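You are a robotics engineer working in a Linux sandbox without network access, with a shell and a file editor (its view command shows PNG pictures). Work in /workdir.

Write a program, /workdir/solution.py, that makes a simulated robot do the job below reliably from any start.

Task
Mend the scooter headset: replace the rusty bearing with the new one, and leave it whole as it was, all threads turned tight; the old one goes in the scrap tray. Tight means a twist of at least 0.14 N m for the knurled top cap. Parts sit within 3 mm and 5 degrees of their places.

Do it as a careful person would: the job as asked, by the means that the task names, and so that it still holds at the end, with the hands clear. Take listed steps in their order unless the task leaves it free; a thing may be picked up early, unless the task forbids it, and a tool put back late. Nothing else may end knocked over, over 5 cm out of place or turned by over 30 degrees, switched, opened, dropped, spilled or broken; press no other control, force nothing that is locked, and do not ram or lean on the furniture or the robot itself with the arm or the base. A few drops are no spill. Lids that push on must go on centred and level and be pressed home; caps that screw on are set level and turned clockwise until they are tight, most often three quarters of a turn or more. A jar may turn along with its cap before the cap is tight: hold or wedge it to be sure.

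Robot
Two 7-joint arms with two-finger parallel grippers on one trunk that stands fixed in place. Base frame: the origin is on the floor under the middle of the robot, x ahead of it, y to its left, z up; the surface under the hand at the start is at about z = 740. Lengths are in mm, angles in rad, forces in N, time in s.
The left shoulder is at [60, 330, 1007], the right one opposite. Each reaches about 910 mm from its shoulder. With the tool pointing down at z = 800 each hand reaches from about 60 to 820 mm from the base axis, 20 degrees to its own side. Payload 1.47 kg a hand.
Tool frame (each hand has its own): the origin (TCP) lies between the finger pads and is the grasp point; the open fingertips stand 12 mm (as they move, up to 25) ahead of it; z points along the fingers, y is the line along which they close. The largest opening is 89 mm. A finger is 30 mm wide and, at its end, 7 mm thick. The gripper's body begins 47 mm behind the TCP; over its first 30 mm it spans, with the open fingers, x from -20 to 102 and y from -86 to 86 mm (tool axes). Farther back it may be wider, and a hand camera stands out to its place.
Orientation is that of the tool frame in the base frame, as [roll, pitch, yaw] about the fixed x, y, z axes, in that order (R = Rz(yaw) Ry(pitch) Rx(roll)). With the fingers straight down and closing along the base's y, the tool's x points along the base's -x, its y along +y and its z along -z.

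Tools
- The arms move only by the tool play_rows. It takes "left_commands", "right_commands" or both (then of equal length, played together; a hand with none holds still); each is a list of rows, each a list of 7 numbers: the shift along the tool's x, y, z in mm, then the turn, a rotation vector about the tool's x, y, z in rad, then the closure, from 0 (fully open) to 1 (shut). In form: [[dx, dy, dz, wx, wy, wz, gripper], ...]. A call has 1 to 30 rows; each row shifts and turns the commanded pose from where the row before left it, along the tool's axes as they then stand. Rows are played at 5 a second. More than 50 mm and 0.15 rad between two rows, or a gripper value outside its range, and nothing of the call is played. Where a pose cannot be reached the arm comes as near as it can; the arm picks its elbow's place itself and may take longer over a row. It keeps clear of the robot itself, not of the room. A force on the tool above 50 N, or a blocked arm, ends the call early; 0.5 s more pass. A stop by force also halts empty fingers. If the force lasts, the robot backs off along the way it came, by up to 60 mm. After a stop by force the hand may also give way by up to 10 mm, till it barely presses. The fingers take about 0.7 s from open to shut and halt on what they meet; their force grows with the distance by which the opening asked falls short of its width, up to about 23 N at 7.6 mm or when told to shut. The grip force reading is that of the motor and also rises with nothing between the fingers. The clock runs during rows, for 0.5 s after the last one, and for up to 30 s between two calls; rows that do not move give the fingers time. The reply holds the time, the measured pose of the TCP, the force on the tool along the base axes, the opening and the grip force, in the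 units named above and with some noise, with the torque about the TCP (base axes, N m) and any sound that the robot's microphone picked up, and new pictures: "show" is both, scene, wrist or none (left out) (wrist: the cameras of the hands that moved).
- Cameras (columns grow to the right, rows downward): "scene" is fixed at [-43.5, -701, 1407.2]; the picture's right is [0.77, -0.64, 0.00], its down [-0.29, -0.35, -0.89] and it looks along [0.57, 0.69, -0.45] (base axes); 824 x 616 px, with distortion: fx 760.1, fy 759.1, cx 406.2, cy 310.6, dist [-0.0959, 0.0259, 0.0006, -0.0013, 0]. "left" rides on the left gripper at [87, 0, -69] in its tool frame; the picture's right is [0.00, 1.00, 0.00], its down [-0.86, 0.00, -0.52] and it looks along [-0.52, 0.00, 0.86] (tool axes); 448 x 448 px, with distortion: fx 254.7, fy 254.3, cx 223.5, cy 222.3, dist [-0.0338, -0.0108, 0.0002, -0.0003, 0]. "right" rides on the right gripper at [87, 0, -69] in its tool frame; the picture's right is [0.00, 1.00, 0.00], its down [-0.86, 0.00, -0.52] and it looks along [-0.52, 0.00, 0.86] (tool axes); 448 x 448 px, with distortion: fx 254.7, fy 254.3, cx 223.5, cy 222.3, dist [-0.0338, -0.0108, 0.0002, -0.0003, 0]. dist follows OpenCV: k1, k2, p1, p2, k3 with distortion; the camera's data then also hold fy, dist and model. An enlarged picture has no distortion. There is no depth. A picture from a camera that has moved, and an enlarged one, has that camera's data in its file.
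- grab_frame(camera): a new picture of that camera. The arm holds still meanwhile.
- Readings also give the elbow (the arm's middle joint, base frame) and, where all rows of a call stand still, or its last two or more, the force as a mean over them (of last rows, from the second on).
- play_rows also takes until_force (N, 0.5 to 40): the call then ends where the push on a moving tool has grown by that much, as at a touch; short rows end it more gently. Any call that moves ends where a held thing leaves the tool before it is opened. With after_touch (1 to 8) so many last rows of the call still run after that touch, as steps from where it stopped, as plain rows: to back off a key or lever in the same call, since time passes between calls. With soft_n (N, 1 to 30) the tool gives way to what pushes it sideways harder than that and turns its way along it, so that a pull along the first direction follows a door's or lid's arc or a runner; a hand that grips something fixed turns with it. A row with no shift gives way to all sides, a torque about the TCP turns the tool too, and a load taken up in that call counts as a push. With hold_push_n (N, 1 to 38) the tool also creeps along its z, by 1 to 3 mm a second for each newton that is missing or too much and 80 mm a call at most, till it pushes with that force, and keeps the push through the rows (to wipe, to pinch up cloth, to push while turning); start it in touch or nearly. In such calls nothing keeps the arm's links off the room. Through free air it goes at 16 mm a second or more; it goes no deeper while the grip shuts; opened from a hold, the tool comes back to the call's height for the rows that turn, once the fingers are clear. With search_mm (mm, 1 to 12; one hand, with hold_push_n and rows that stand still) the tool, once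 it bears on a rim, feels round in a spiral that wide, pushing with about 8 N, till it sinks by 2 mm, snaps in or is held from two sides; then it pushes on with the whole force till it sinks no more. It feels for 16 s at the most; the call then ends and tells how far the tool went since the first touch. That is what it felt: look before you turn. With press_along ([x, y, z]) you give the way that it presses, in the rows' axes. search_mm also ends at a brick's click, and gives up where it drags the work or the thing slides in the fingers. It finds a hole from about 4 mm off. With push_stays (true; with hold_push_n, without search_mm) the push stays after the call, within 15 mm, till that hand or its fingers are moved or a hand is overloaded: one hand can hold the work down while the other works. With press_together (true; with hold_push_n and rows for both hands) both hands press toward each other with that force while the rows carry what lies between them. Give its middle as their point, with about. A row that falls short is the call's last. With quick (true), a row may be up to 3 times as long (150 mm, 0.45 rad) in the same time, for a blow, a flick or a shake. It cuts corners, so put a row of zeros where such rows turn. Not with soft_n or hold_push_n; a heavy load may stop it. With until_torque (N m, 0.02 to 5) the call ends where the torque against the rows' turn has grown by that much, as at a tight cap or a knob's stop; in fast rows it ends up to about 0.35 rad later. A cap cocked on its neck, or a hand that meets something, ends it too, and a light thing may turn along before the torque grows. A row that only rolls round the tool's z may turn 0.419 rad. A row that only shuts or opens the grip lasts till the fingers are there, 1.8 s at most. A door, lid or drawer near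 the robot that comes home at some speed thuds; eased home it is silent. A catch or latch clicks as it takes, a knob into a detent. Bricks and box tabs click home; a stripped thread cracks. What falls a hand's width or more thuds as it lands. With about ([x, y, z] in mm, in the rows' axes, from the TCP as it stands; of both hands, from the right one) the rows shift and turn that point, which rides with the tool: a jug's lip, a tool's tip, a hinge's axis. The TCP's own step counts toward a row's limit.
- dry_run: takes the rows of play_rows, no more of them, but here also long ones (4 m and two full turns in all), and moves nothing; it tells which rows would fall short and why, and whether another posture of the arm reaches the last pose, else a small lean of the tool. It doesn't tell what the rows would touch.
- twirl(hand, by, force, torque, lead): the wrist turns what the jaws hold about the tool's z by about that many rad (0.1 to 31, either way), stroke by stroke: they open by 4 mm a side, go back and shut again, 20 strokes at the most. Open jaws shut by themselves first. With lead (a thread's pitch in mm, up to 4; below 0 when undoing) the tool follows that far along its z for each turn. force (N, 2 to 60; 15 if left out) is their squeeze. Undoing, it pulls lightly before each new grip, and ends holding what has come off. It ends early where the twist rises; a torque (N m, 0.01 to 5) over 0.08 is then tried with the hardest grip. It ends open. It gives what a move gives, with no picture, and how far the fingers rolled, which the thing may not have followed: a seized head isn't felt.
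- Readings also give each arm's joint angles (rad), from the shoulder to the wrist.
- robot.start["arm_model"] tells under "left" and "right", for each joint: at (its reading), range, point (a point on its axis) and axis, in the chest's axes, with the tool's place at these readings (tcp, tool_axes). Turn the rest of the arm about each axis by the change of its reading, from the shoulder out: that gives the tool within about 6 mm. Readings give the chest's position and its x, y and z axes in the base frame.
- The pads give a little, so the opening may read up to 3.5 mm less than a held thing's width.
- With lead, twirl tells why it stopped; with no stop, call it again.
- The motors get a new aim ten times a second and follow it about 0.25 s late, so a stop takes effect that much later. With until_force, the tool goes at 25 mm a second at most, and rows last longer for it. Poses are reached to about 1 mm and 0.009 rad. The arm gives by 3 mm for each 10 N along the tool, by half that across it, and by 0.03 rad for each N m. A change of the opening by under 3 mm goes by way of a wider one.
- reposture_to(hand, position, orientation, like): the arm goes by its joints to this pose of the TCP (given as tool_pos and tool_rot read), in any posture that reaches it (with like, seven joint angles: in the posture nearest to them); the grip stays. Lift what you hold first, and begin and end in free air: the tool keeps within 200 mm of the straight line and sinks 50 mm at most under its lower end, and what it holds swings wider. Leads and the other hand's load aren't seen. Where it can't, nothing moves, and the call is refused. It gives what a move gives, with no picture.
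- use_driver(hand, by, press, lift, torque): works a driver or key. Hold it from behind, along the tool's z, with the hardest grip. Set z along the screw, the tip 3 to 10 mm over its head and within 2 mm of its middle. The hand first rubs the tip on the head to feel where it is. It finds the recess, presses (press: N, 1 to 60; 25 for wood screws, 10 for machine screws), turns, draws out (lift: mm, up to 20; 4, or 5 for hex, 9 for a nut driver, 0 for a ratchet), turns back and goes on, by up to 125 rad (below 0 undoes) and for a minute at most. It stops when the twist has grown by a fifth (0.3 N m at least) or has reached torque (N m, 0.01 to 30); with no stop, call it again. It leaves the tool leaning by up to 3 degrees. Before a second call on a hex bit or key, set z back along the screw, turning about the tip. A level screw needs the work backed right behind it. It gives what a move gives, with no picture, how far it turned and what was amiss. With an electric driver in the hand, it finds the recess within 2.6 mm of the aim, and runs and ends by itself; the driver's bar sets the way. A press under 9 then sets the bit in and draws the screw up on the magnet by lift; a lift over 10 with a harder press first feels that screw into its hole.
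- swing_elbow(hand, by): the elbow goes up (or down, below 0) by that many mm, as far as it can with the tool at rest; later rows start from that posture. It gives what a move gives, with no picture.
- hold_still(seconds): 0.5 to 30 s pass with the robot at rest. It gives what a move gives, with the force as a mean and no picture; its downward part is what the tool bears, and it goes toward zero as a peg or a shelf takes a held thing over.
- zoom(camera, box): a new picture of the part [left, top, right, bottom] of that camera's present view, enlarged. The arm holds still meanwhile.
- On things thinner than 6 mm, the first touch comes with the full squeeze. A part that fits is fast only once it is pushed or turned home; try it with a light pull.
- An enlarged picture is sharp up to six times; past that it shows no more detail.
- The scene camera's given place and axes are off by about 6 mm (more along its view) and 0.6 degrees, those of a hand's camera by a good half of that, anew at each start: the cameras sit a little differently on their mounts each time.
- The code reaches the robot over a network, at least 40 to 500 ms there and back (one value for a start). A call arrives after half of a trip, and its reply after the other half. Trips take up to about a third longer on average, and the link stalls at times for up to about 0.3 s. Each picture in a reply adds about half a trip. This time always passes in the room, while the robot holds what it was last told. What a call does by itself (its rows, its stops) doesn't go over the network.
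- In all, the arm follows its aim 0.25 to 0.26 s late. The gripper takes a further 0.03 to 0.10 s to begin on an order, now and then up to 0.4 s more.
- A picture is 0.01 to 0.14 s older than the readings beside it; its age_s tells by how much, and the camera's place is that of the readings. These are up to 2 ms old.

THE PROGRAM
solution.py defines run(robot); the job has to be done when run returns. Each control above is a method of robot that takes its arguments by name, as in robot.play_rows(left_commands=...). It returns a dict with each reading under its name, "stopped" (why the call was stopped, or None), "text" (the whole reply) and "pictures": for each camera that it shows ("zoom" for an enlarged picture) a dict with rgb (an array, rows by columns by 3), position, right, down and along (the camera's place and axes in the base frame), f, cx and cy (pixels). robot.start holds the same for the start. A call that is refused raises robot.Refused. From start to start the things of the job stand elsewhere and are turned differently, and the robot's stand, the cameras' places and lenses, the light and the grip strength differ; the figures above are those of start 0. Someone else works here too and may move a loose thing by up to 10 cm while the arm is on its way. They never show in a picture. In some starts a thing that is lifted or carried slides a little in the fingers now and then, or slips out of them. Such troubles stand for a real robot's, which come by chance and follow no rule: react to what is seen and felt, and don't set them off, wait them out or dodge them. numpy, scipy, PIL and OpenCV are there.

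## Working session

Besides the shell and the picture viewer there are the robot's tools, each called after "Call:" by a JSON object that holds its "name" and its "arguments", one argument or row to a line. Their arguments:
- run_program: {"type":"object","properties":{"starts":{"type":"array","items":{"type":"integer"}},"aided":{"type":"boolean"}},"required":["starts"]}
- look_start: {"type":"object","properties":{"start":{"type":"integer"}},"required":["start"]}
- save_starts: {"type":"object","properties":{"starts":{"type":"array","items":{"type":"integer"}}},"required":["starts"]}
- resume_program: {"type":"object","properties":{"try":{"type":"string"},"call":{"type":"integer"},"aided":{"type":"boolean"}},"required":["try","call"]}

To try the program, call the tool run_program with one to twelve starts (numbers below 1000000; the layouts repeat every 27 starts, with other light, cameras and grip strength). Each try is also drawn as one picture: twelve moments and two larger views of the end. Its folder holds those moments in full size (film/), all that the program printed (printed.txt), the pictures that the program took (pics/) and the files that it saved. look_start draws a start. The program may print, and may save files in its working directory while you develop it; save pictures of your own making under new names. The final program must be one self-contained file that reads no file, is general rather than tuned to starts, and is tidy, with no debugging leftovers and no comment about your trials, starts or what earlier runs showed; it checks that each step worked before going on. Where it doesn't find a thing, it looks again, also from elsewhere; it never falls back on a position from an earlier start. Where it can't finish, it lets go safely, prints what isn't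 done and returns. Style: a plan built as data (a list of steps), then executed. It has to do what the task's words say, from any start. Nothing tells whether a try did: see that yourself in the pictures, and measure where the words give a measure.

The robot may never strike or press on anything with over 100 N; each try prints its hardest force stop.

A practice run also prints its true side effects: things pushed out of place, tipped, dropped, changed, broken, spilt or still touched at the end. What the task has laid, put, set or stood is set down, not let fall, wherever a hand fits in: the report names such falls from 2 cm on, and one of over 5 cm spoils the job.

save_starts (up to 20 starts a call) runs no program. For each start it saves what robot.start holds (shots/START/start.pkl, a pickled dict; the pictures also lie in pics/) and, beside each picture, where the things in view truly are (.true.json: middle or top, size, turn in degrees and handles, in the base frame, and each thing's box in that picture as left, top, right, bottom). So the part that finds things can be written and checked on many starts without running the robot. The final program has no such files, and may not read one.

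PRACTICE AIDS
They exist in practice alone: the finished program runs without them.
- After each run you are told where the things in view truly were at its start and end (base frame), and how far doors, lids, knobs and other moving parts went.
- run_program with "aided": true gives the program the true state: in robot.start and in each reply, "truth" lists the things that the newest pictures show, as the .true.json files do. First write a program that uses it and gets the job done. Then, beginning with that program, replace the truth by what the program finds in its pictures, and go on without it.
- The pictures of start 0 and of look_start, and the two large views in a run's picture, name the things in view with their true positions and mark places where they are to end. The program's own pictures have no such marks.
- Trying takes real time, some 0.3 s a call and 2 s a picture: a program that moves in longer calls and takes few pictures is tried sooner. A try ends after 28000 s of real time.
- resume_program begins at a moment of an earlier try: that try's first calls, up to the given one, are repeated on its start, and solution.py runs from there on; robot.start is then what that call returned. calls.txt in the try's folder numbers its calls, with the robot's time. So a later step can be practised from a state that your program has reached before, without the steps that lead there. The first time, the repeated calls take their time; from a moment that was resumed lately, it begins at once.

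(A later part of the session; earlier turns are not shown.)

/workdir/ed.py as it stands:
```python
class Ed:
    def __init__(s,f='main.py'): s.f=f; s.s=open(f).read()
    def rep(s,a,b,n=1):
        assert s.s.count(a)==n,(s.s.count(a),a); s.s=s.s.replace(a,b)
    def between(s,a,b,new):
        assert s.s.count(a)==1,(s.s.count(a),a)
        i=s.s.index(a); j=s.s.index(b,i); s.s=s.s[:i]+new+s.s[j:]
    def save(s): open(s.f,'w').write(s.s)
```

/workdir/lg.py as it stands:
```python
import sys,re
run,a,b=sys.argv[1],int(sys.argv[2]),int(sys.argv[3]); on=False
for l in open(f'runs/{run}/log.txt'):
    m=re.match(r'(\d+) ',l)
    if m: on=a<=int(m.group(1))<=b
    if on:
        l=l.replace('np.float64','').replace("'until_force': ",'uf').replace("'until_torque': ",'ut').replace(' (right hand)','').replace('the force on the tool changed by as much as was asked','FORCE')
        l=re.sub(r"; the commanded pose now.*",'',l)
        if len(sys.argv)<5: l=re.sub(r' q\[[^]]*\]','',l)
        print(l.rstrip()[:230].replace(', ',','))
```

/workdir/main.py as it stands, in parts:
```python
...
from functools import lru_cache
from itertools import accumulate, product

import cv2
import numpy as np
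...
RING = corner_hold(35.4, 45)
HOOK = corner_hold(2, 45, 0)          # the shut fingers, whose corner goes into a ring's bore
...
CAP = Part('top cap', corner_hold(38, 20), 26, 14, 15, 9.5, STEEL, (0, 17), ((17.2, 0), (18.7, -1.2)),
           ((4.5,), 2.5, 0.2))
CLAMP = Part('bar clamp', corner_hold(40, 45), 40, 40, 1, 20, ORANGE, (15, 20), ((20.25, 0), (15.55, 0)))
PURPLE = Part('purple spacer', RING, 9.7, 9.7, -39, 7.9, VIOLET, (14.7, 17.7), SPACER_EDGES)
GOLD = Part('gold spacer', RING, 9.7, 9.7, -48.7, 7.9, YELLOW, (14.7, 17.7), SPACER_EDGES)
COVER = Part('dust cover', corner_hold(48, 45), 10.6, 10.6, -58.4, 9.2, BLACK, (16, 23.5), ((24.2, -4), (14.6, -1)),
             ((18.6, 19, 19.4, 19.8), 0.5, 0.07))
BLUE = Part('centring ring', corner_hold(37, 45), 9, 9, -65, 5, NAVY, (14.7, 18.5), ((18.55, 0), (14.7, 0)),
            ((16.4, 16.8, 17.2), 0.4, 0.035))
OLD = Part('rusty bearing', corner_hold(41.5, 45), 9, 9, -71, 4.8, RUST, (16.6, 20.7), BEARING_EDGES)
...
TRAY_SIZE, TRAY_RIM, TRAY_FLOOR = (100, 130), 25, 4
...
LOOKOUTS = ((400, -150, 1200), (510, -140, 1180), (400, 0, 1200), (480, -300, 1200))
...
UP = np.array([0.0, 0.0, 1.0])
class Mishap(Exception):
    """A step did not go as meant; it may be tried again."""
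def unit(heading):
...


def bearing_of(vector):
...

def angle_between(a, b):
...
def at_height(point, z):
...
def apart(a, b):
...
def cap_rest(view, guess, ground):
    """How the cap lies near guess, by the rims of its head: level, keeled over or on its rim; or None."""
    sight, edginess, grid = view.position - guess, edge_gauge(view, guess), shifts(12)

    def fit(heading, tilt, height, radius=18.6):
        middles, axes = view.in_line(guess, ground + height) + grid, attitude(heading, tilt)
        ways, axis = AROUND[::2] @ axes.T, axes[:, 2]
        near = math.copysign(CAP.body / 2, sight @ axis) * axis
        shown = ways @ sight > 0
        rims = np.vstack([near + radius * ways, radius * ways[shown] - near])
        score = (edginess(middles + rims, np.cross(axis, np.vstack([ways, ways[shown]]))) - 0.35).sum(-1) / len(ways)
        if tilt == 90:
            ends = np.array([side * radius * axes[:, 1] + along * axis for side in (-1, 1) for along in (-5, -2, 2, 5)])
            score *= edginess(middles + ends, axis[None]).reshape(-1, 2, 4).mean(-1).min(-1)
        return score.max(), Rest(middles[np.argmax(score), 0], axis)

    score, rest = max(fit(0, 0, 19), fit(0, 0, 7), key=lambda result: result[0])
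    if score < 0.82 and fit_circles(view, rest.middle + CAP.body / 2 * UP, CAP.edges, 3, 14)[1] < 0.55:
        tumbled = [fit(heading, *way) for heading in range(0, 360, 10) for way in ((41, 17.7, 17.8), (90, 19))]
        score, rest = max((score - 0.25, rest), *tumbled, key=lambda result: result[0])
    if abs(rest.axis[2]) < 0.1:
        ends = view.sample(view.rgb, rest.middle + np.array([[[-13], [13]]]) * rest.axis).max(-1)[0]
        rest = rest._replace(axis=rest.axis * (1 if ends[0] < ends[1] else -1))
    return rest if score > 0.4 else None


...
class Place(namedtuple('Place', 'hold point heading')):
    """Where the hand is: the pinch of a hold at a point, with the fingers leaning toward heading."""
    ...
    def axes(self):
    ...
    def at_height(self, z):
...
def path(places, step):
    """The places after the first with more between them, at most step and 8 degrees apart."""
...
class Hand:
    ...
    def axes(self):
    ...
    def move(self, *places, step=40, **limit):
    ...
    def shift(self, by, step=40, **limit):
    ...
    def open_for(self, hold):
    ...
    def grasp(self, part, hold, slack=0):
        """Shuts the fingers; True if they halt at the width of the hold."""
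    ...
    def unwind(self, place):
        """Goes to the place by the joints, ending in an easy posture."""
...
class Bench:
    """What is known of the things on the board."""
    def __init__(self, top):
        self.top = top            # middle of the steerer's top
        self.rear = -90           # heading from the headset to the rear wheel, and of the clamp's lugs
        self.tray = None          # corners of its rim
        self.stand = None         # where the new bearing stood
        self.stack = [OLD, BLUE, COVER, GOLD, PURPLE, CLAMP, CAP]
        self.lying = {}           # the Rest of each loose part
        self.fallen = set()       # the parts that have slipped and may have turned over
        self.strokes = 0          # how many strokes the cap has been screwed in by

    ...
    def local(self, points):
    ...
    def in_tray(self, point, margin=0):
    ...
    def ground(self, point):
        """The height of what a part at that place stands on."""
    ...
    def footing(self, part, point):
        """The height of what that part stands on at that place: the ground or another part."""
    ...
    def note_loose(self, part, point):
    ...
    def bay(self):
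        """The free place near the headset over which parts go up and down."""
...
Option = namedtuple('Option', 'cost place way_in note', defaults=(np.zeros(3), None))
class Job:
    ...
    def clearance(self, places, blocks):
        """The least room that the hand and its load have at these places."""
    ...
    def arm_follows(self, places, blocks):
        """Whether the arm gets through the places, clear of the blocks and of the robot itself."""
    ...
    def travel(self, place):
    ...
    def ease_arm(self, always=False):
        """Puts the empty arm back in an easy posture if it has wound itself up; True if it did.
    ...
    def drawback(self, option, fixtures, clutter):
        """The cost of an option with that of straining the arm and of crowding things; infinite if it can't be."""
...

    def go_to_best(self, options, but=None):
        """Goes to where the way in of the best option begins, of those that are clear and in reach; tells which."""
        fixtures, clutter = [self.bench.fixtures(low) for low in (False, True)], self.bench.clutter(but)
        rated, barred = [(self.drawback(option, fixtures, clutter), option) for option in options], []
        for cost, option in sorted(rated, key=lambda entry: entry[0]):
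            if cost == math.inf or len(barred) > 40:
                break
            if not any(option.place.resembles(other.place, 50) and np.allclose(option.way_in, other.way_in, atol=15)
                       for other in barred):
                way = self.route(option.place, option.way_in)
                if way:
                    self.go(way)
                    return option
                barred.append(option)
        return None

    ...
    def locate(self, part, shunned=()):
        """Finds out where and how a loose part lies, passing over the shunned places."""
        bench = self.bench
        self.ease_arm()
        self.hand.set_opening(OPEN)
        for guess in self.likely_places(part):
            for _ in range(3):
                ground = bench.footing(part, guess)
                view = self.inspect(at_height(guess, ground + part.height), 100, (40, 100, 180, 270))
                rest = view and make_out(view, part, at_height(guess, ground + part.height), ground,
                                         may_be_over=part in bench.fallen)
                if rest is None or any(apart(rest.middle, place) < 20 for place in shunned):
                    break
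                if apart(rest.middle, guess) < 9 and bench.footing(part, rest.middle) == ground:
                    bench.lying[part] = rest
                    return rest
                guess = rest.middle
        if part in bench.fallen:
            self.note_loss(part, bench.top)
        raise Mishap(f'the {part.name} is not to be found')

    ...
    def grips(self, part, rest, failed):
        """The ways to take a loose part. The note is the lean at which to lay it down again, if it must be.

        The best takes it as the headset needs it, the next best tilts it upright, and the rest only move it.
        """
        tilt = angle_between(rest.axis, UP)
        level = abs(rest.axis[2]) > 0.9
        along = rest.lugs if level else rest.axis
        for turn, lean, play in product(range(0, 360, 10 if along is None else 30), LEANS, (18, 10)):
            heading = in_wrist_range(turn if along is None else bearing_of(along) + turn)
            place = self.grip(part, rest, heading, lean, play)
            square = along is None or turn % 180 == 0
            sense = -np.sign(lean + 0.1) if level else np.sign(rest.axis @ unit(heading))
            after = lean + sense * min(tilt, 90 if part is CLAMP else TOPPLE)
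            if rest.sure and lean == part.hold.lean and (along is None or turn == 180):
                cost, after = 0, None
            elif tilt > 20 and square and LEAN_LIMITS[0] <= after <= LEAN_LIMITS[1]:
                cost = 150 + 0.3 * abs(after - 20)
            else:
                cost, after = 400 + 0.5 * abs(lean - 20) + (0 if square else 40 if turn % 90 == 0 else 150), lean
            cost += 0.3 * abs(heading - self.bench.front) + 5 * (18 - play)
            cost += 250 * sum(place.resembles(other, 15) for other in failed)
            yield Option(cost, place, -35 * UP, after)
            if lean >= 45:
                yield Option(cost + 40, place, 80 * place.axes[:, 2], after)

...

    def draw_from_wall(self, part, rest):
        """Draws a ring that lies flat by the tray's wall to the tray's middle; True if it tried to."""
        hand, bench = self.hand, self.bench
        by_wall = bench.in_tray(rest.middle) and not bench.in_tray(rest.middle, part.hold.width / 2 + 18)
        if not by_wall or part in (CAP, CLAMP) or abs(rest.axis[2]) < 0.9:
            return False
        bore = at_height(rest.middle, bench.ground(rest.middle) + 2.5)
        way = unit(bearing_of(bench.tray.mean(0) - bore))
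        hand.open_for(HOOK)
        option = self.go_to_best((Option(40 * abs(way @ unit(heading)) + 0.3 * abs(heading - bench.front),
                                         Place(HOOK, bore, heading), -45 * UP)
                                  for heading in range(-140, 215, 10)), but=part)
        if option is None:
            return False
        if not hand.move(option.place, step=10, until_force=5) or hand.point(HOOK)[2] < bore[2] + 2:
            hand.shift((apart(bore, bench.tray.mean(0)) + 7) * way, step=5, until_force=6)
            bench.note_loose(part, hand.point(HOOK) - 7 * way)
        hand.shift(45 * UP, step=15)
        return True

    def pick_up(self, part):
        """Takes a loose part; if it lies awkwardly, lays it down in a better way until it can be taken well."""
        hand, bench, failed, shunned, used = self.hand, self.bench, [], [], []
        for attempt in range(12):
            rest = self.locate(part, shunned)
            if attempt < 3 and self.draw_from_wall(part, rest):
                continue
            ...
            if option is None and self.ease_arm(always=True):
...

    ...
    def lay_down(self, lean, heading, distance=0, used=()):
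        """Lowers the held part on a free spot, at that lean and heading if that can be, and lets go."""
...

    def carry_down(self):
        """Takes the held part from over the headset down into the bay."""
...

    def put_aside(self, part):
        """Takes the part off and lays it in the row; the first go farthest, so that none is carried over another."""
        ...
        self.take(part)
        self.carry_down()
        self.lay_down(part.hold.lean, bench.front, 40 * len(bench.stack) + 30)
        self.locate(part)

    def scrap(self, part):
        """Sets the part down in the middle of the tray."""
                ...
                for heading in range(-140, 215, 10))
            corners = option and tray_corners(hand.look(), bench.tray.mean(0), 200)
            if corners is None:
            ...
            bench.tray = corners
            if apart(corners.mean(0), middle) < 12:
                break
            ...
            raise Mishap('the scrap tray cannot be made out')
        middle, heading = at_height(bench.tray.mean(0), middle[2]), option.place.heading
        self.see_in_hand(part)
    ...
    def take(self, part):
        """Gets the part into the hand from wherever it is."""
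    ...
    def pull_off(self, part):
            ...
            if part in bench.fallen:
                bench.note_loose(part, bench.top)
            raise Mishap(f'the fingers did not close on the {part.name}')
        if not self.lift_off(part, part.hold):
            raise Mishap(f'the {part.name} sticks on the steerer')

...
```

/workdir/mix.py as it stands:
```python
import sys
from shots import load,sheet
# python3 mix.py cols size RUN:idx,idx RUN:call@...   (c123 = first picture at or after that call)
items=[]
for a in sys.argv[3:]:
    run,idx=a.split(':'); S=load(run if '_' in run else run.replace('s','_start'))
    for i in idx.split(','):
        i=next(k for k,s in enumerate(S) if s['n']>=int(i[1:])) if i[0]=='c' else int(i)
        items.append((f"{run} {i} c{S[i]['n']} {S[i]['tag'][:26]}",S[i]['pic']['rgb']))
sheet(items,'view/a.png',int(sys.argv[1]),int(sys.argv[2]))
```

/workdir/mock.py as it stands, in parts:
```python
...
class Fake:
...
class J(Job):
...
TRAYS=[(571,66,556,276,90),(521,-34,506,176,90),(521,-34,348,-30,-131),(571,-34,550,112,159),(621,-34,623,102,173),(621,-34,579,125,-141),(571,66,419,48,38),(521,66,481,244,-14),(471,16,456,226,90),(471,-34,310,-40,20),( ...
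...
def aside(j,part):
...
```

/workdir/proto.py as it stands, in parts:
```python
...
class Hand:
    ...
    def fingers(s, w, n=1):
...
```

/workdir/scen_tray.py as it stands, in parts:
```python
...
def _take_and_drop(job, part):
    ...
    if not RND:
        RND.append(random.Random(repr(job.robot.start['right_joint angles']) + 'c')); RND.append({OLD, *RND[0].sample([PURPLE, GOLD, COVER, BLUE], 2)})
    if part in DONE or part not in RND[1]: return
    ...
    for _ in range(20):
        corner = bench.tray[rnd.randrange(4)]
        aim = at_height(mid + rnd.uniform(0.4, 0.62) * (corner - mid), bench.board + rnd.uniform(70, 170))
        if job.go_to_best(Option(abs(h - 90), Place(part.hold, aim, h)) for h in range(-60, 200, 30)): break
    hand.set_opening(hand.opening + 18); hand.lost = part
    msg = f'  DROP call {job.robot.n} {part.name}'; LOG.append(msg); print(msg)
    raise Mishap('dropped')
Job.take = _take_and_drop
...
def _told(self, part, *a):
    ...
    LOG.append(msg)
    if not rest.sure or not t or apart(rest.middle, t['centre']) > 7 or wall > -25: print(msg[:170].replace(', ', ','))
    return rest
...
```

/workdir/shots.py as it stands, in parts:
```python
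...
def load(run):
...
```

```bash
cd /workdir && python3 lg.py 033_start136 535 572 | grep -v DRY | cut -c1-150 | head -60; python3 mix.py 4 330 033s136:c568,c584,c603,c620,c788,c819,c839,c545
```

```text
535 t913.9 close_on:bar<pick_up:bar 3  p[372.4,199.4,799.8] h90.7 w57.4 F[-0.24,-0.08,-0.07] T-0.02
536 t915.5 close_on:bar<pick_up:bar 3  p[372.0,199.6,799.9] h90.7 w40.2 F[-0.12,-0.02,-0.01] T0.0
537 t918.2 pick_up:bar<take:bar 10 {uf12} p[372.0,199.7,834.6] h90.7 w40.2 F[0.14,-0.01,-1.11] T0.01
538 PIC 67 see_in_hand:bar<take:bar
      fit_circles [373.53,204.88,825.1] d[1.6,-1.1,-2.0] share 0.93
      fit_circles [373.21,205.01,785.1] d[-0.3,0.1,0.0] share 0.83
540 t921.5 go<bring:bar 11  p[385.1,-42.4,828.8] h90.7 w40.2 F[-0.2,-0.34,-1.05] T-0.02
542 t925.2 go<bring:bar 15  p[524.1,-41.9,1117.2] h90.6 w40.2 F[0.55,0.15,-0.86] T-0.02
543 t926.5 thread_on:bar<bring:bar 3  p[521.7,-38.7,1112.4] h90.5 w40.2 F[0.03,-0.32,-1.15] T-0.04
544 PIC 68 see_in_hand:bar<thread_on:bar
      fit_circles [522.75,-33.37,1103.09] d[1.3,-0.9,-1.7] share 0.90
      fit_circles [522.18,-33.41,1063.09] d[-0.6,-0.0,0.0] share 0.67
      fit_circles [522.46,-33.6,1056.75] d[-0.7,0.3,-0.0] share 0.89
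      lug_heading -91.6
545 t928.0 thread_on:bar<bring:bar 3  p[521.2,-38.5,1109.6] h92.9 w40.2 F[-0.11,-0.05,-1.12] T-0.03
546 t929.2 thread_on:bar<bring:bar 3  p[521.5,-39.2,1108.4] h92.9 w40.2 F[0.49,-0.09,-1.31] T-0.05
547 t930.5 thread_on:bar<bring:bar 3  p[520.7,-38.5,1108.4] h92.9 w40.2 F[-0.02,-0.05,-0.71] T-0.02
548 t931.7 thread_on:bar<bring:bar 3  p[521.3,-39.3,1109.0] h92.4 w40.2 F[0.15,0.13,-1.34] T0.03
549 t934.5 thread_on:bar<bring:bar 11 {uf3.5} p[520.6,-38.9,1092.3] h93.0 w40.2 F[0.42,-0.54,-0.57] T-0.01
550 t937.1 thread_on:bar<bring:bar 10 {uf6} p[521.6,-39.0,1066.8] h92.9 w40.2 F[-0.01,-0.41,3.53] T0.01
551 t939.0 leave_headset<fit:bar 3  p[521.5,-39.0,1066.9] h92.9 w57.6 F[0.39,0.01,0.17] T0.02
552 t940.6 leave_headset<fit:bar 5  p[521.4,-38.7,1110.6] h92.8 w57.6 F[0.03,-0.22,0.24] T0.02
554 t942.6 go<look_at_headset:bar 6  p[523.5,-89.6,1116.8] h90.5 w57.6 F[-0.01,0.03,-0.01] T-0.05
555 PIC 69 look_at_headset:bar<fit:bar
      fit_circles [522.57,-33.81,1056.75] d[0.1,-0.2,-0.0] share 0.88
557 t944.7 go<clamp_heading 6  p[522.8,-40.9,1123.7] h90.6 w57.6 F[0.14,0.3,0.07] T-0.01
558 PIC 70 clamp_heading<fit:bar
      lug_heading -89.1
559 t946.5 locate:top<_told:top 3  p[522.8,-40.9,1123.7] h90.6 w88.3 F[-0.31,0.13,0.0] T0.0
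561 t951.2 go<inspect 19  p[377.7,-292.8,834.1] h90.8 w88.3 F[0.37,0.08,-0.31] T0.02
      option (16,[88.3,45.0,-15.0,0.0],[376.5,-295.6,817.8],91,[0.0,0.0,0.0],None) cpu 0.1
562 PIC 71 inspect<locate:top
      spots top cap
      make_out None
564 t954.0 go<inspect 9  p[376.9,-385.0,943.5] h90.6 w88.3 F[-0.29,0.16,-0.13] T-0.01
      option (95,[88.3,45.0,-15.0,0.0],[377.6,-387.7,921.8],91,[0.0,0.0,0.0],None) cpu 0.1
565 PIC 72 inspect<likely_places:top
      spots top cap [374.5,-225.6,773.8] [239.5,-114.6,773.8] [235.5,-288.6,773.8] [240.5,-345.6,773.8]
567 t957.4 go<inspect 11  p[373.1,-224.9,838.5] h90.7 w88.3 F[0.45,-0.19,-0.27] T-0.01
      option (16,[88.3,45.0,-15.0,0.0],[374.5,-225.6,817.8],91,[0.0,0.0,0.0],None) cpu 0.1
568 PIC 73 inspect<locate:top
      spots top cap [374.5,-219.6,777.8]
      fit_circles [375.11,-219.61,771.36] d[0.7,0.2,-6.4] share 0.40
      make_out top cap [375.2,-219.4,770.8] axis[0.0,0.0,1.0] lugsFalse sure False
    locate 558-568 top cap wall -278 tilt 0/180 sure False; miss [2.2,0.6,5.8]
570 t960.3 go<pick_up:top 8  p[375.5,-215.8,816.5] h90.0 w88.3 F[0.1,-0.21,-0.41] T-0.02
      option (400,[38.0,20.0,-12.0,18.0],[375.2,-219.4,755.8],90,[-0.0,-0.0,-35.0],20) cpu 0.4
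571 t962.0 pick_up:top<take:top 3  p[375.6,-215.9,816.6] h90.0 w55.6 F[-0.03,0.01,0.0] T0.01
572 t964.3 close_on:top<pick_up:top 6 {uf7} p[375.5,-215.9,782.6] h89.9 w55.6 F[0.61,-0.08,-0.23] T0.0
```

View /workdir/view/a.png

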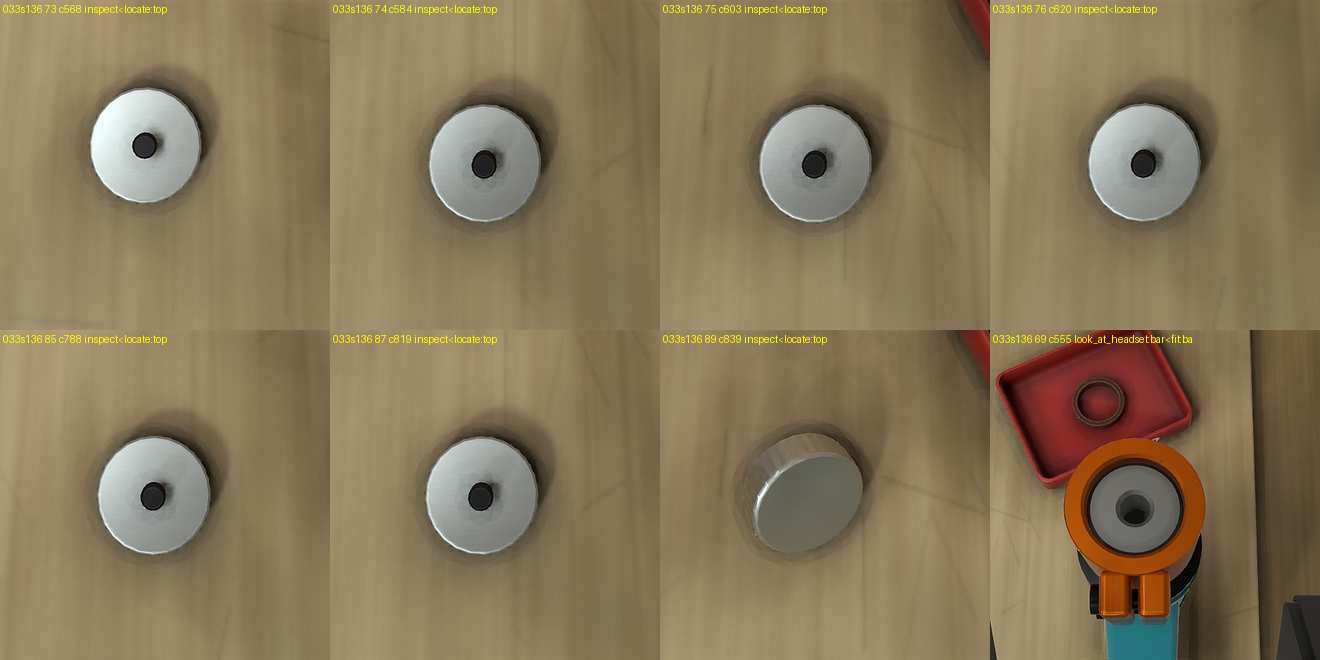

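```bash
cd /workdir; python3 - <<'E'
from shots import load
S=load('033_start136'); last=None
for i,s in enumerate(S):
    for t in s['truth'] or []:
        if t['name']=='knurled top cap' and (t['centre'],t['tilt'])!=last and s['n']<575: last=(t['centre'],t['tilt']); print(i,s['n'],s['tag'],last)
        if t['name']=='knurled top cap' and s['n']<575: seen=(i,s['n'])  ; print('   seen',seen,end='')
E
echo; grep -n "thud" runs/033_start136/log.txt | cut -c1-120; cat mock.py; grep -h "go<scrap" runs/031*/log.txt | cut -c1-80
```

```text
0 5 find_headset ([521.0, -34.0, 1059.0], 0)
   seen (0, 5)   seen (1, 7)   seen (2, 9)   seen (3, 13)   seen (4, 15)   seen (5, 17)   seen (6, 19)   seen (7, 21)   seen (8, 24)   seen (9, 27)   seen (10, 30)   seen (11, 33)12 128 inspect<locate:top ([375.0, -296.0, 765.0], 0)
   seen (12, 128)   seen (13, 132)   seen (14, 134)   seen (15, 136)   seen (16, 138)   seen (17, 140)   seen (18, 143)   seen (19, 147)   seen (20, 166)   seen (21, 170)   seen (22, 185)   seen (23, 189)   seen (24, 199)   seen (25, 207)   seen (26, 221)   seen (27, 225)   seen (28, 245)   seen (29, 249)   seen (30, 268)   seen (31, 272)   seen (32, 289)   seen (33, 293)   seen (34, 303)   seen (35, 311)   seen (36, 326)   seen (37, 330)   seen (38, 346)   seen (39, 350)   seen (40, 360)   seen (41, 370)   seen (42, 373)   seen (43, 374)   seen (44, 380)   seen (45, 381)   seen (46, 385)   seen (47, 395)   seen (48, 401)   seen (49, 412)   seen (50, 416)   seen (51, 424)   seen (52, 430)   seen (53, 441)   seen (54, 445)   seen (55, 454)   seen (56, 460)   seen (57, 468)   seen (58, 472)   seen (59, 481)   seen (60, 487)   seen (61, 498)   seen (62, 502)   seen (63, 510)   seen (64, 516)   seen (65, 524)   seen (66, 528)   seen (67, 538)   seen (68, 544)   seen (69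, 555)   seen (70, 558)71 562 inspect<locate:top ([373.0, -220.0, 765.0], 180)
   seen (71, 562)   seen (72, 565)   seen (73, 568)
224:179 t333.3 put_aside:purple 3  p[437.5, 125.2, 897.4] h89.7 w53.1 F[-0.03, -0.04, 0.11] T0.01 q[0.84, 0.27, -0.07, 2
347:283 t522.0 put_aside:centring 3  p[508.9, 112.1, 930.9] h59.9 w54.9 F[0.12, 0.0, -0.13] T0.0 q[0.47, 0.3, 0.39, 2.07
419:340 t621.2 scrap:rusty 3  p[494.6, 152.3, 882.6] h59.9 w59.6 F[-0.09, 0.1, -0.04] T0.05 q[0.32, 0.5, 0.62, 2.08, 0.6
import pickle, sys, time, glob, json, collections, random
from multiprocessing import Pool
import main as m
from main import *
START=pickle.load(open('shots/0/start.pkl','rb'))
class Fake:
    class Refused(Exception): pass
    def __init__(s):
        s.start=START; s.arm=Arm(START); s.q=np.array(START['right_joint angles']); s.w=89; s.width=0; s.short=0; s.dist=0; s.unw=0; s.qs=[]
    def go(s,p,R):
        for _ in range(30):
            P,X,A=s.arm.bent(s.q); e=np.append((p-P[-1])/300,Rotation.from_matrix(R@A.T).as_rotvec())
            if np.linalg.norm(e)<1e-3: return
            J=np.hstack([np.cross(X,P[-1]-P[:-1])/300,X]); d=J@np.linalg.solve(J.T@J+1e-5*np.eye(6),e)
            s.q=np.clip(s.q+d/max(1,np.abs(d).max()/0.2),s.arm.limits[:,0]-.03,s.arm.limits[:,1]+.03)
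        s.short+=1
    def state(s):
        P,X,A=s.arm.bent(s.q); s.qs.append(s.q)
        return {'right_tool_pos':P[-1],'right_tool_rot':Rotation.from_matrix(A).as_euler('xyz'),'right_ft_force':[0,0,0],'right_wrist_torque':[0,0,0],'right_grip_width':s.w,'right_joint angles':s.q.copy(),'stopped':None}
    def play_rows(s,right_commands,**k):
        P,X,R=s.arm.bent(s.q); p=P[-1]
        for r in right_commands:
            if np.any(r[:6]):
                p=p+R@np.array(r[:3]); R=R@Rotation.from_rotvec(r[3:6]).as_matrix(); s.go(p,R)
                if s.width: s.dist+=np.linalg.norm(r[:3])
            s.w=max(89*(1-r[6]),s.width)
        return s.state()
    def dry_run(s,**k): return {'text':''}
    def reposture_to(s,hand,position,orientation,like):
        s.unw+=1; s.q=np.array(like,float); P,X,A=s.arm.bent(s.q); R=Rotation.from_euler('xyz',orientation).as_matrix(); rv=Rotation.from_matrix(R@A.T).as_rotvec()
        for t in np.linspace(0,1,20): s.go(P[-1]+t*(np.array(position)-P[-1]),Rotation.from_rotvec(t*rv).as_matrix()@A)
        return s.state()
def settle(part,mid,A,ground):
    tilt=angle_between(A[:,2],UP); hz=lambda v: at_height(v,0)/np.linalg.norm(v[:2])
    if part is CLAMP:
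        if tilt<45 or tilt>135: return Rest(at_height(mid,ground+20),UP*np.sign(90-tilt),hz(A[:,0]),tilt<45)
        ax=hz(A[:,2]); side=np.cross(UP,ax); sp=math.degrees(math.atan2(A[:,0]@side,-A[2,0]))
        sp=0 if abs(sp)<15 else 180 if abs(sp)>165 else math.copysign(70,sp)
        return Rest(at_height(mid,ground+(32 if sp==0 else 20)),ax,-UP*math.cos(math.radians(sp))+side*math.sin(math.radians(sp)))
    if part is CAP:
        if tilt<15: return Rest(at_height(mid,ground+19),UP,None,True)
        if tilt<80: return Rest(at_height(mid,ground+17.7),UP*math.cos(.7156)+hz(A[:,2])*math.sin(.7156))
    if tilt<78: return Rest(at_height(mid,ground+part.body/2),UP,None,True)
    if tilt>102: return Rest(at_height(mid,ground+part.body/2),UP if part.underside is None else -UP,None,part.underside is None)
    return Rest(at_height(mid,ground+part.hold.width/2),hz(A[:,2]))
def axes_of(r):
    x=r.lugs if r.lugs is not None else np.cross(r.axis,[.6,.8,0.01]); x=x/np.linalg.norm(x); return np.array([x,np.cross(r.axis,x),r.axis]).T
Hand.look_at=lambda *a: True
class J(Job):
    def locate(s,part,failed=()):
        s.ease_arm(); s.hand.set_opening(OPEN); r=s.truth[part]
        if failed: raise Mishap("out of reach")
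        if not s.inspect(at_height(r.middle,s.bench.ground(r.middle)+part.height),100,(40,100,180,270)): raise Mishap('no view')
        s.bench.lying[part]=r; return r
    def close_on(s,part,place,slack=0):
        h=s.hand; h.move(place,step=10); s.robot.width=place.hold.width; h.grasp(part,place.hold,slack)
        r=s.truth[part]; s.rel=(h.axes.T@(r.middle-h.position),h.axes.T@axes_of(r)); s.log.append(('grip',round(place.heading),place.hold.lean,round(place.hold.width))); return True
    def lay_down(s,lean,heading,distance=0,used=()):
        part=s.hand.load; so=s.hand.set_opening
        def opening(o):
            h=s.hand; s.robot.width=0; mid=h.position+h.axes@s.rel[0]
            s.truth[part]=settle(part,mid,h.axes@s.rel[1],s.bench.ground(mid)); s.log.append(('lay',round(h.heading),round(h.place(RING).hold.lean),np.round(s.bench.local(mid)[:2]).tolist())); so(o)
        s.hand.set_opening=opening
        try: Job.lay_down(s,lean,heading,distance,used)
        finally: s.hand.set_opening=so
TRAYS=[(571,66,556,276,90),(521,-34,506,176,90),(521,-34,348,-30,-131),(571,-34,550,112,159),(621,-34,623,102,173),(621,-34,579,125,-141),(571,66,419,48,38),(521,66,481,244,-14),(471,16,456,226,90),(471,-34,310,-40,20),(471,66,456,276,90),(621,16,606,226,90)]
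def setup(seed):
    rnd=random.Random(seed); X,Y,tx,ty,ta=rnd.choice(TRAYS); f=Fake(); j=J(f); j.truth={}; j.log=[]
    b=j.bench=Bench(np.array([X,Y,1057.])); b.stand=np.array([X-160,Y+150,762.])
    b.tray=np.array([[tx,ty,777.]+unit(ta)*a*65+unit(ta+90)*c*50 for a,c in((1,1),(1,-1),(-1,-1),(-1,1))])
    j.hand.unwind(Place(RING,np.array(LOOKOUTS[0],float),90)); j.hand.move(Place(RING,b.top+80*UP,90))
    return rnd,f,j,b
def aside(j,part):
    b=j.bench; h=j.hand; j.ease_arm(); j.travel(Place(RING,b.top+50*unit(b.rear)+30*UP,90)); h.open_for(part.hold)
    hd=j.cap_heading(60) if part is CAP else 90
    j.travel(Place(part.hold,b.top+35*UP,hd)); j.truth[part]=Rest(b.top+(35+part.grip-part.body/2)*UP,UP,unit(-90) if part is CLAMP else None)
    j.close_on(part,Place(part.hold,b.top+35*UP,hd)); b.stack.remove(part); j.carry_down(); j.lay_down(part.hold.lean,90,40*len(b.stack)+30); j.locate(part)
def case(seed):
    t=time.process_time(); rnd,f,j,b=setup(seed); order=[CAP,CLAMP,PURPLE,GOLD,COVER,BLUE]; part=rnd.choice([CAP,CAP,CLAMP,CLAMP,COVER,BLUE,GOLD]); r=None
    try:
        for p in order[:order.index(part)]: aside(j,p)
        b.stack.remove(part); j.log=[]; f.dist=0; f.unw=0
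        while True:
            mid=b.spot(rnd.gauss(130,70),rnd.gauss(30,130))
            if b.room_at(mid)>part.hold.width/2+(6 if part is CLAMP else 0) and b.local(mid)[0]<235 and b.local(mid)[0]>-120: break
        r=j.truth[part]=settle(part,mid,Rotation.random(random_state=seed).as_matrix(),b.ground(mid))
        for n in range(3):
            try:
                if j.hand.load: j.carry_down(); j.lay_down(j.hand.hold.lean,90)
                j.pick_up(part); j.travel(Place(part.hold,at_height(b.top,b.carry_height(part)),j.cap_heading(60) if part is CAP else 90)); res='ok'; break
            except Mishap as e:
                j.log.append(str(e)[-12:])
                if n==2: raise
    except Mishap as e: res=str(e)
    return seed,part.name,res,b.top[:2].tolist(),r and np.round(b.local(r.middle)[:2]).tolist(),r and round(angle_between(r.axis,UP)),r and round(b.room_at(r.middle,part)),f.short,round(f.dist),f.unw,round(time.process_time()-t),j.log
if __name__=='__main__':
    seeds=eval(sys.argv[1])
    with Pool() as p: R=p.map(case,seeds,1)
    print(collections.Counter((r[1],r[2]) for r in R))
    ok=[r for r in R if r[2]=='ok']
    print('grips',collections.Counter(sum(x[0]=='grip' for x in r[-1]) for r in ok),'dist',np.percentile([r[8] for r in ok],[50,90,100]),'cpu',np.percentile([r[10] for r in R],[50,90,100]),'short',sum(r[7]>0 for r in R))
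    for r in R:
        if r[2]!='ok' or r[7] or len(r[-1])>9 or len(seeds)<9: print(*r[:-1],str(r[-1][:7]).replace(' ',''))
284 t602.4 go<scrap:rusty 15  p[348.5, -34.7, 865.8] h89.9 w41.5 F[0.33, 0.05, -
286 t593.6 go<scrap:rusty 21  p[539.9, 104.9, 864.2] h10.1 w41.5 F[0.14, 0.1, -0
277 t518.6 go<scrap:rusty 21  p[599.5, 165.5, 866.6] h10.0 w41.6 F[0.29, 0.12, -
275 t524.2 go<scrap:rusty 14  p[417.5, 39.3, 868.2] h90.0 w41.5 F[-0.26, 0.13, -
270 t475.0 go<scrap:rusty 19  p[475.0, 236.5, 867.2] h20.1 w41.7 F[0.05, 0.1, -0
277 t520.0 go<scrap:rusty 15  p[576.4, 130.3, 976.1] h70.0 w0.0 F[0.1, -0.8, -4.
316 t556.8 go<scrap:rusty 21  p[576.0, 127.4, 866.9] h9.8 w41.7 F[0.24, 0.25, -0
282 t492.1 go<scrap:rusty 21  p[549.0, 118.2, 866.4] h10.1 w41.9 F[0.4, 0.17, -0
273 t493.0 go<scrap:rusty 21  p[602.8, 167.4, 868.7] h9.8 w41.4 F[-0.07, 0.5, -0
364 t656.9 go<scrap:rusty 14  p[418.6, -35.6, 868.5] h90.0 w41.9 F[0.29, -0.12, 
300 t588.1 go<scrap:rusty 15  p[301.0, 45.4, 867.3] h89.9 w41.7 F[0.6, 0.14, -0.
275 t486.2 go<scrap:rusty 19  p[473.6, 170.0, 867.2] h20.2 w41.3 F[0.1, -0.3, -0
```

```bash
cd /workdir && python3 - <<'E'
from ed import Ed
e=Ed()
# moved or doubtful parts may have turned over
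e.rep("# the parts that have slipped and may have turned over","# the parts that have slipped or been moved, and may have turned over")
e.rep('''                if rest is None or any(apart(rest.middle, place) < 20 for place in shunned):
                    break
                if apart(rest.middle, guess) < 9 and bench.footing(part, rest.middle) == ground:
''','''                if part in bench.lying and not (rest and rest.sure and apart(rest.middle, guess) < 9):
                    bench.fallen.add(part)
                if rest is None or any(apart(rest.middle, place) < 20 for place in shunned):
                    break
                if apart(rest.middle, guess) < 9 and bench.footing(part, rest.middle) == ground:
''')
# rating options
e.between("    def go_to_best(self","            if cost == math.inf or len(barred)",'''    def rate(self, options, but=None):
        """The options with their drawbacks, the best first."""
        fixtures, clutter = [self.bench.fixtures(low) for low in (False, True)], self.bench.clutter(but)
        return sorted(((self.drawback(option, fixtures, clutter), option) for option in options), key=itemgetter(0))

    def go_to_best(self, options, but=None):
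        """Goes to where the way in of the best option begins, of those that are clear and in reach; tells which."""
        barred = []
        for cost, option in self.rate(options, but):
''')
e.rep("from itertools import accumulate, product\n","from itertools import accumulate, product\nfrom operator import itemgetter\n")
# the wall
e.between("    def draw_from_wall(self","    def pick_up(self",'''    def free_from_wall(self, part, rest):
        """Gets a ring away from the tray's wall with the shut fingers; True if it tried to.

        A ring that lies flat is drawn along by its bore. One that stands or leans is pushed over above the wall.
        """
        hand, bench = self.hand, self.bench
        radius, level, inside = part.hold.width / 2, abs(rest.axis[2]) > 0.9, bench.in_tray(rest.middle)
        by_wall = bench.in_tray(rest.middle, 0 if level else -radius) and not bench.in_tray(rest.middle, radius + 18)
        if not by_wall or part in (CAP, CLAMP):
            return False
        way = unit(bearing_of(bench.tray.mean(0) - rest.middle)) * (1 if inside else -1)
        if level:
            start = at_height(rest.middle, bench.ground(rest.middle) + 2.5)
            stroke = (apart(start, bench.tray.mean(0)) + 7) * way
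        else:
            start, stroke = at_height(rest.middle - (radius + 14) * way, bench.tray[0, 2] + 3), (radius + 20) * way

        def course(heading):
            return [Place(HOOK, start + by, heading) for by in (0, stroke, stroke + 45 * UP)]

        hand.open_for(HOOK)
        option = self.go_to_best((Option(60 * abs(way @ unit(heading)) + 0.3 * abs(heading - bench.front),
                                         course(heading)[0], -45 * UP) for heading in range(-140, 215, 10)
                                  if self.clearance(path(course(heading), 10), bench.fixtures()) > 8), but=part)
        if option is None or not self.arm_follows(course(option.place.heading), bench.fixtures()):
            return False
        if not hand.move(option.place, step=10, until_force=5) or hand.point(HOOK)[2] < start[2] + 2:
            hand.shift(stroke, step=5, until_force=6)
            bench.note_loose(part, hand.point(HOOK) + (-7 if level else radius) * way)
        hand.shift(45 * UP, step=15)
        return True

''')
e.rep("self.draw_from_wall(part, rest)","self.free_from_wall(part, rest)")
e.rep('''            square = along is None or turn % 180 == 0
''','''            jaw = (place.hold.width + play) / 2 * place.axes[:, 1]
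            if self.bench.in_tray(place.point + jaw) != self.bench.in_tray(place.point - jaw):
                continue
            square = along is None or turn % 180 == 0
''')
e.rep('''        The best takes it as the headset needs it, the next best tilts it upright, and the rest only move it.
''','''        The best takes it as the headset needs it, the next best tilts it upright, and the rest only move it.
        None has the tray's wall between the fingers.
''')
e.rep('''                bench.note_loose(part, bench.top)
            raise Mishap(f'the fingers did not close on the {part.name}')''','''                bench.note_loose(part, bench.top)
            bench.fallen.add(part)
            raise Mishap(f'the fingers did not close on the {part.name}')''')
# the scrap tray
e.between("    def carry_down(self","    def put_aside(self",'''    def carry_down(self, heading):
        """Takes the held part from over the headset down into the bay, at that heading if that can be."""
        hand, bench = self.hand, self.bench
        if hand.point(hand.hold)[2] > bench.board + 200:
            place = Place(hand.hold, bench.bay(), bench.front)
            turned = [Option(abs(turn), place._replace(heading=heading + turn)) for turn in (0, -20, 20, -35, 35)]
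            if heading == bench.front or not self.go_to_best(turned):
                self.travel(place)

''')
e.rep('''        self.carry_down()
        self.lay_down(part.hold.lean, bench.front, 40''','''        self.carry_down(bench.front)
        self.lay_down(part.hold.lean, bench.front, 40''')
e.rep('''            self.carry_down()
            self.lay_down(hand.hold.lean''','''            self.carry_down(bench.front)
            self.lay_down(hand.hold.lean''')
e.between("    def scrap(self","            corners = option and tray_corners",'''    def tray_berths(self, part):
        """The ways to lay the held part in the middle of the tray."""
        point = at_height(self.bench.tray.mean(0), self.bench.board + TRAY_FLOOR + part.height - part.grip)
        return [Option(0.3 * abs(heading - self.hand.heading), Place(part.hold._replace(play=12), point, heading),
                       -80 * UP) for heading in range(-140, 215, 10)]

    def scrap(self, part):
        """Brings the part down in the bay, carries it low over the tray and sets it down in the middle."""
        hand, bench = self.hand, self.bench
        self.take(part)
        self.carry_down(self.rate(self.tray_berths(part))[0][1].place.heading)
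        for _ in range(4):
            option = self.go_to_best(self.tray_berths(part))
''')
e.rep("if apart(corners.mean(0), middle) < 12:","if apart(corners.mean(0), option.place.point) < 12:")
e.rep("middle, heading = at_height(bench.tray.mean(0), middle[2]), option.place.heading","middle, heading = at_height(bench.tray.mean(0), option.place.point[2] + part.grip), option.place.heading")
e.save()
s=open('main.py').read().replace("key=lambda result: result[0]","key=itemgetter(0)"); open('main.py','w').write(s)
E
awk 'length>120' main.py; sed -i 's/j.carry_down()/j.carry_down(90)/g' mock.py
cat > t32.py <<'E'
from mock import *
for X,Y,tx,ty,ta in TRAYS+[(471,16,450,174,-149),(471,16,467,161,3),(621,-34,583,139,42),(571,16,418,-31,89),(621,66,470,50,10),(471,66,315,50,90)]:
    f=Fake(); j=J(f); j.truth={}; j.log=[]
    b=j.bench=Bench(np.array([X,Y,1057.])); b.stand=np.array([X-160,Y+150,762.])
    b.tray=np.array([[tx,ty,777.]+unit(ta)*a*65+unit(ta+90)*c*50 for a,c in((1,1),(1,-1),(-1,-1),(-1,1))])
    j.hand.unwind(Place(RING,np.array(LOOKOUTS[0],float),90)); j.hand.move(Place(RING,b.top+80*UP,90))
    for p in [CAP,CLAMP,PURPLE,GOLD,COVER,BLUE,OLD][:-1]: aside(j,p)
    j.ease_arm(); h=j.hand; j.travel(Place(OLD.hold,b.top+17*UP,90)); f.width=41.5; h.grasp(OLD,OLD.hold); b.stack=[]
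    want=j.rate(j.tray_berths(OLD))[0][1].place.heading
    j.carry_down(want); hb=h.heading
    o=j.go_to_best(j.tray_berths(OLD))
    print((X,Y,tx,ty),'want',want,'bay',round(hb),np.round(b.local(b.bay())),'end',o.place.heading,'top of way',round(max(p.point[2] for p in j.trail[-1])-b.board),f.short)
E
time OMP_NUM_THREADS=1 python3 t32.py
```

```text
(571, 66, 556, 276) want 30 bay 10 [140.   0.  50.] end 10 top of way 88 0
(521, -34, 506, 176) want 20 bay 0 [140.   0.  50.] end 0 top of way 88 0
(521, -34, 348, -30) want 90 bay 90 [140. 120.  50.] end 90 top of way 88 0
(571, -34, 550, 112) want 10 bay 10 [140.   0.  50.] end 10 top of way 88 0
(621, -34, 623, 102) want 0 bay 0 [140.   0.  50.] end 0 top of way 88 0
(621, -34, 579, 125) want 0 bay 0 [140.   0.  50.] end 0 top of way 88 0
(571, 66, 419, 48) want 90 bay 90 [140. 140.  50.] end 90 top of way 88 0
(521, 66, 481, 244) want 30 bay 30 [140.   0.  50.] end 30 top of way 88 0
(471, 16, 456, 226) want 20 bay 20 [140.   0.  50.] end 20 top of way 88 0
(471, -34, 310, -40) want 100 bay 100 [140. 220.  50.] end 100 top of way 88 0
(471, 66, 456, 276) want 30 bay 30 [140.   0.  50.] end 30 top of way 88 0
(621, 16, 606, 226) want 20 bay 0 [140.   0.  50.] end 0 top of way 88 0
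(471, 16, 450, 174) want -10 bay -10 [140.   0.  50.] end -10 top of way 88 0
(471, 16, 467, 161) want 10 bay 10 [140.   0.  50.] end 10 top of way 88 0
(621, -34, 583, 139) want 70 bay 70 [140.   0.  50.] end 70 top of way 88 0
(571, 16, 418, -31) want 90 bay 90 [140. -80.  50.] end 90 top of way 88 0Traceback (most recent call last):
  File "/workdir/t32.py", line 7, in <module>
    for p in [CAP,CLAMP,PURPLE,GOLD,COVER,BLUE,OLD][:-1]: aside(j,p)
                                                          ~~~~~^^^^^
  File "/workdir/mock.py", line 76, in aside
    j.travel(Place(part.hold,b.top+35*UP,hd)); j.truth[part]=Rest(b.top+(35+part.grip-part.body/2)*UP,UP,unit(-90) if part is CLAMP else None)
    ~~~~~~~~^^^^^^^^^^^^^^^^^^^^^^^^^^^^^^^^^
  File "/workdir/main.py", line 1028, in travel
    raise Mishap('there is no clear way for the hand')
main.Mishap: there is no clear way for the hand

real	0m58.774s
user	0m58.633s
sys	0m0.064s
```

```bash
cd /workdir && cp main.py main_v7b.py && python3 - <<'E'
s=open('scen_tray.py').read()
s=s.replace("""        corner = bench.tray[rnd.randrange(4)]
        aim = at_height(mid + rnd.uniform(0.4, 0.62) * (corner - mid), bench.board + rnd.uniform(70, 170))
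""","""        k = rnd.randrange(4); wall = bench.tray[k] + rnd.uniform(0.15, 0.85) * (bench.tray[k - 1] - bench.tray[k])
        aim = at_height(wall + rnd.choice([-12, 6, 10, 14, 16]) * unit(bearing_of(mid - wall)), bench.board + rnd.uniform(36, 50))
""").replace("[PURPLE, GOLD, COVER, BLUE], 2)","[PURPLE, GOLD, COVER, BLUE], 3)")
s=s.replace("    if not rest.sure or not t or apart(rest.middle, t['centre']) > 7 or wall > -25: print(msg[:170].replace(', ', ','))","    if not rest.sure or not t or apart(rest.middle, t['centre']) > 7: print(f\"    {self.robot.n} {part.name[:4]} wall {wall:.0f} tilt {angle_between(rest.axis, UP):.0f}/{t and t['tilt']} miss {t and round(apart(rest.middle, t['centre']))}\")")
s=s.replace("    raise Mishap('dropped')","    trouble = Mishap.__new__(Mishap); trouble.args = ('dropped',); raise trouble")
open('scen_tray.py','w').write(s)
E
OMP_NUM_THREADS=1 python3 mock.py "list(range(200,240))" 2>&1 | tail -6; cat main.py dev.py scen_tray.py > solution.py
```

```text
Counter({('top cap', 'ok'): 15, ('centring ring', 'ok'): 8, ('bar clamp', 'ok'): 8, ('gold spacer', 'ok'): 5, ('centring ring', 'out of reach'): 2, ('dust cover', 'ok'): 2})
grips Counter({2: 16, 3: 12, 1: 9, 4: 1}) dist [ 799.5 1910.6 2342. ] cpu [2. 4. 5.] short 0
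202 centring ring out of reach [571.0, 66.0] [-10.0, 81.0] 90 23 0 0 3 3 ['outofreach','outofreach','outofreach']
228 centring ring out of reach [621.0, 16.0] [-28.0, 92.0] 180 37 0 0 3 5 ['outofreach','outofreach','outofreach']
```

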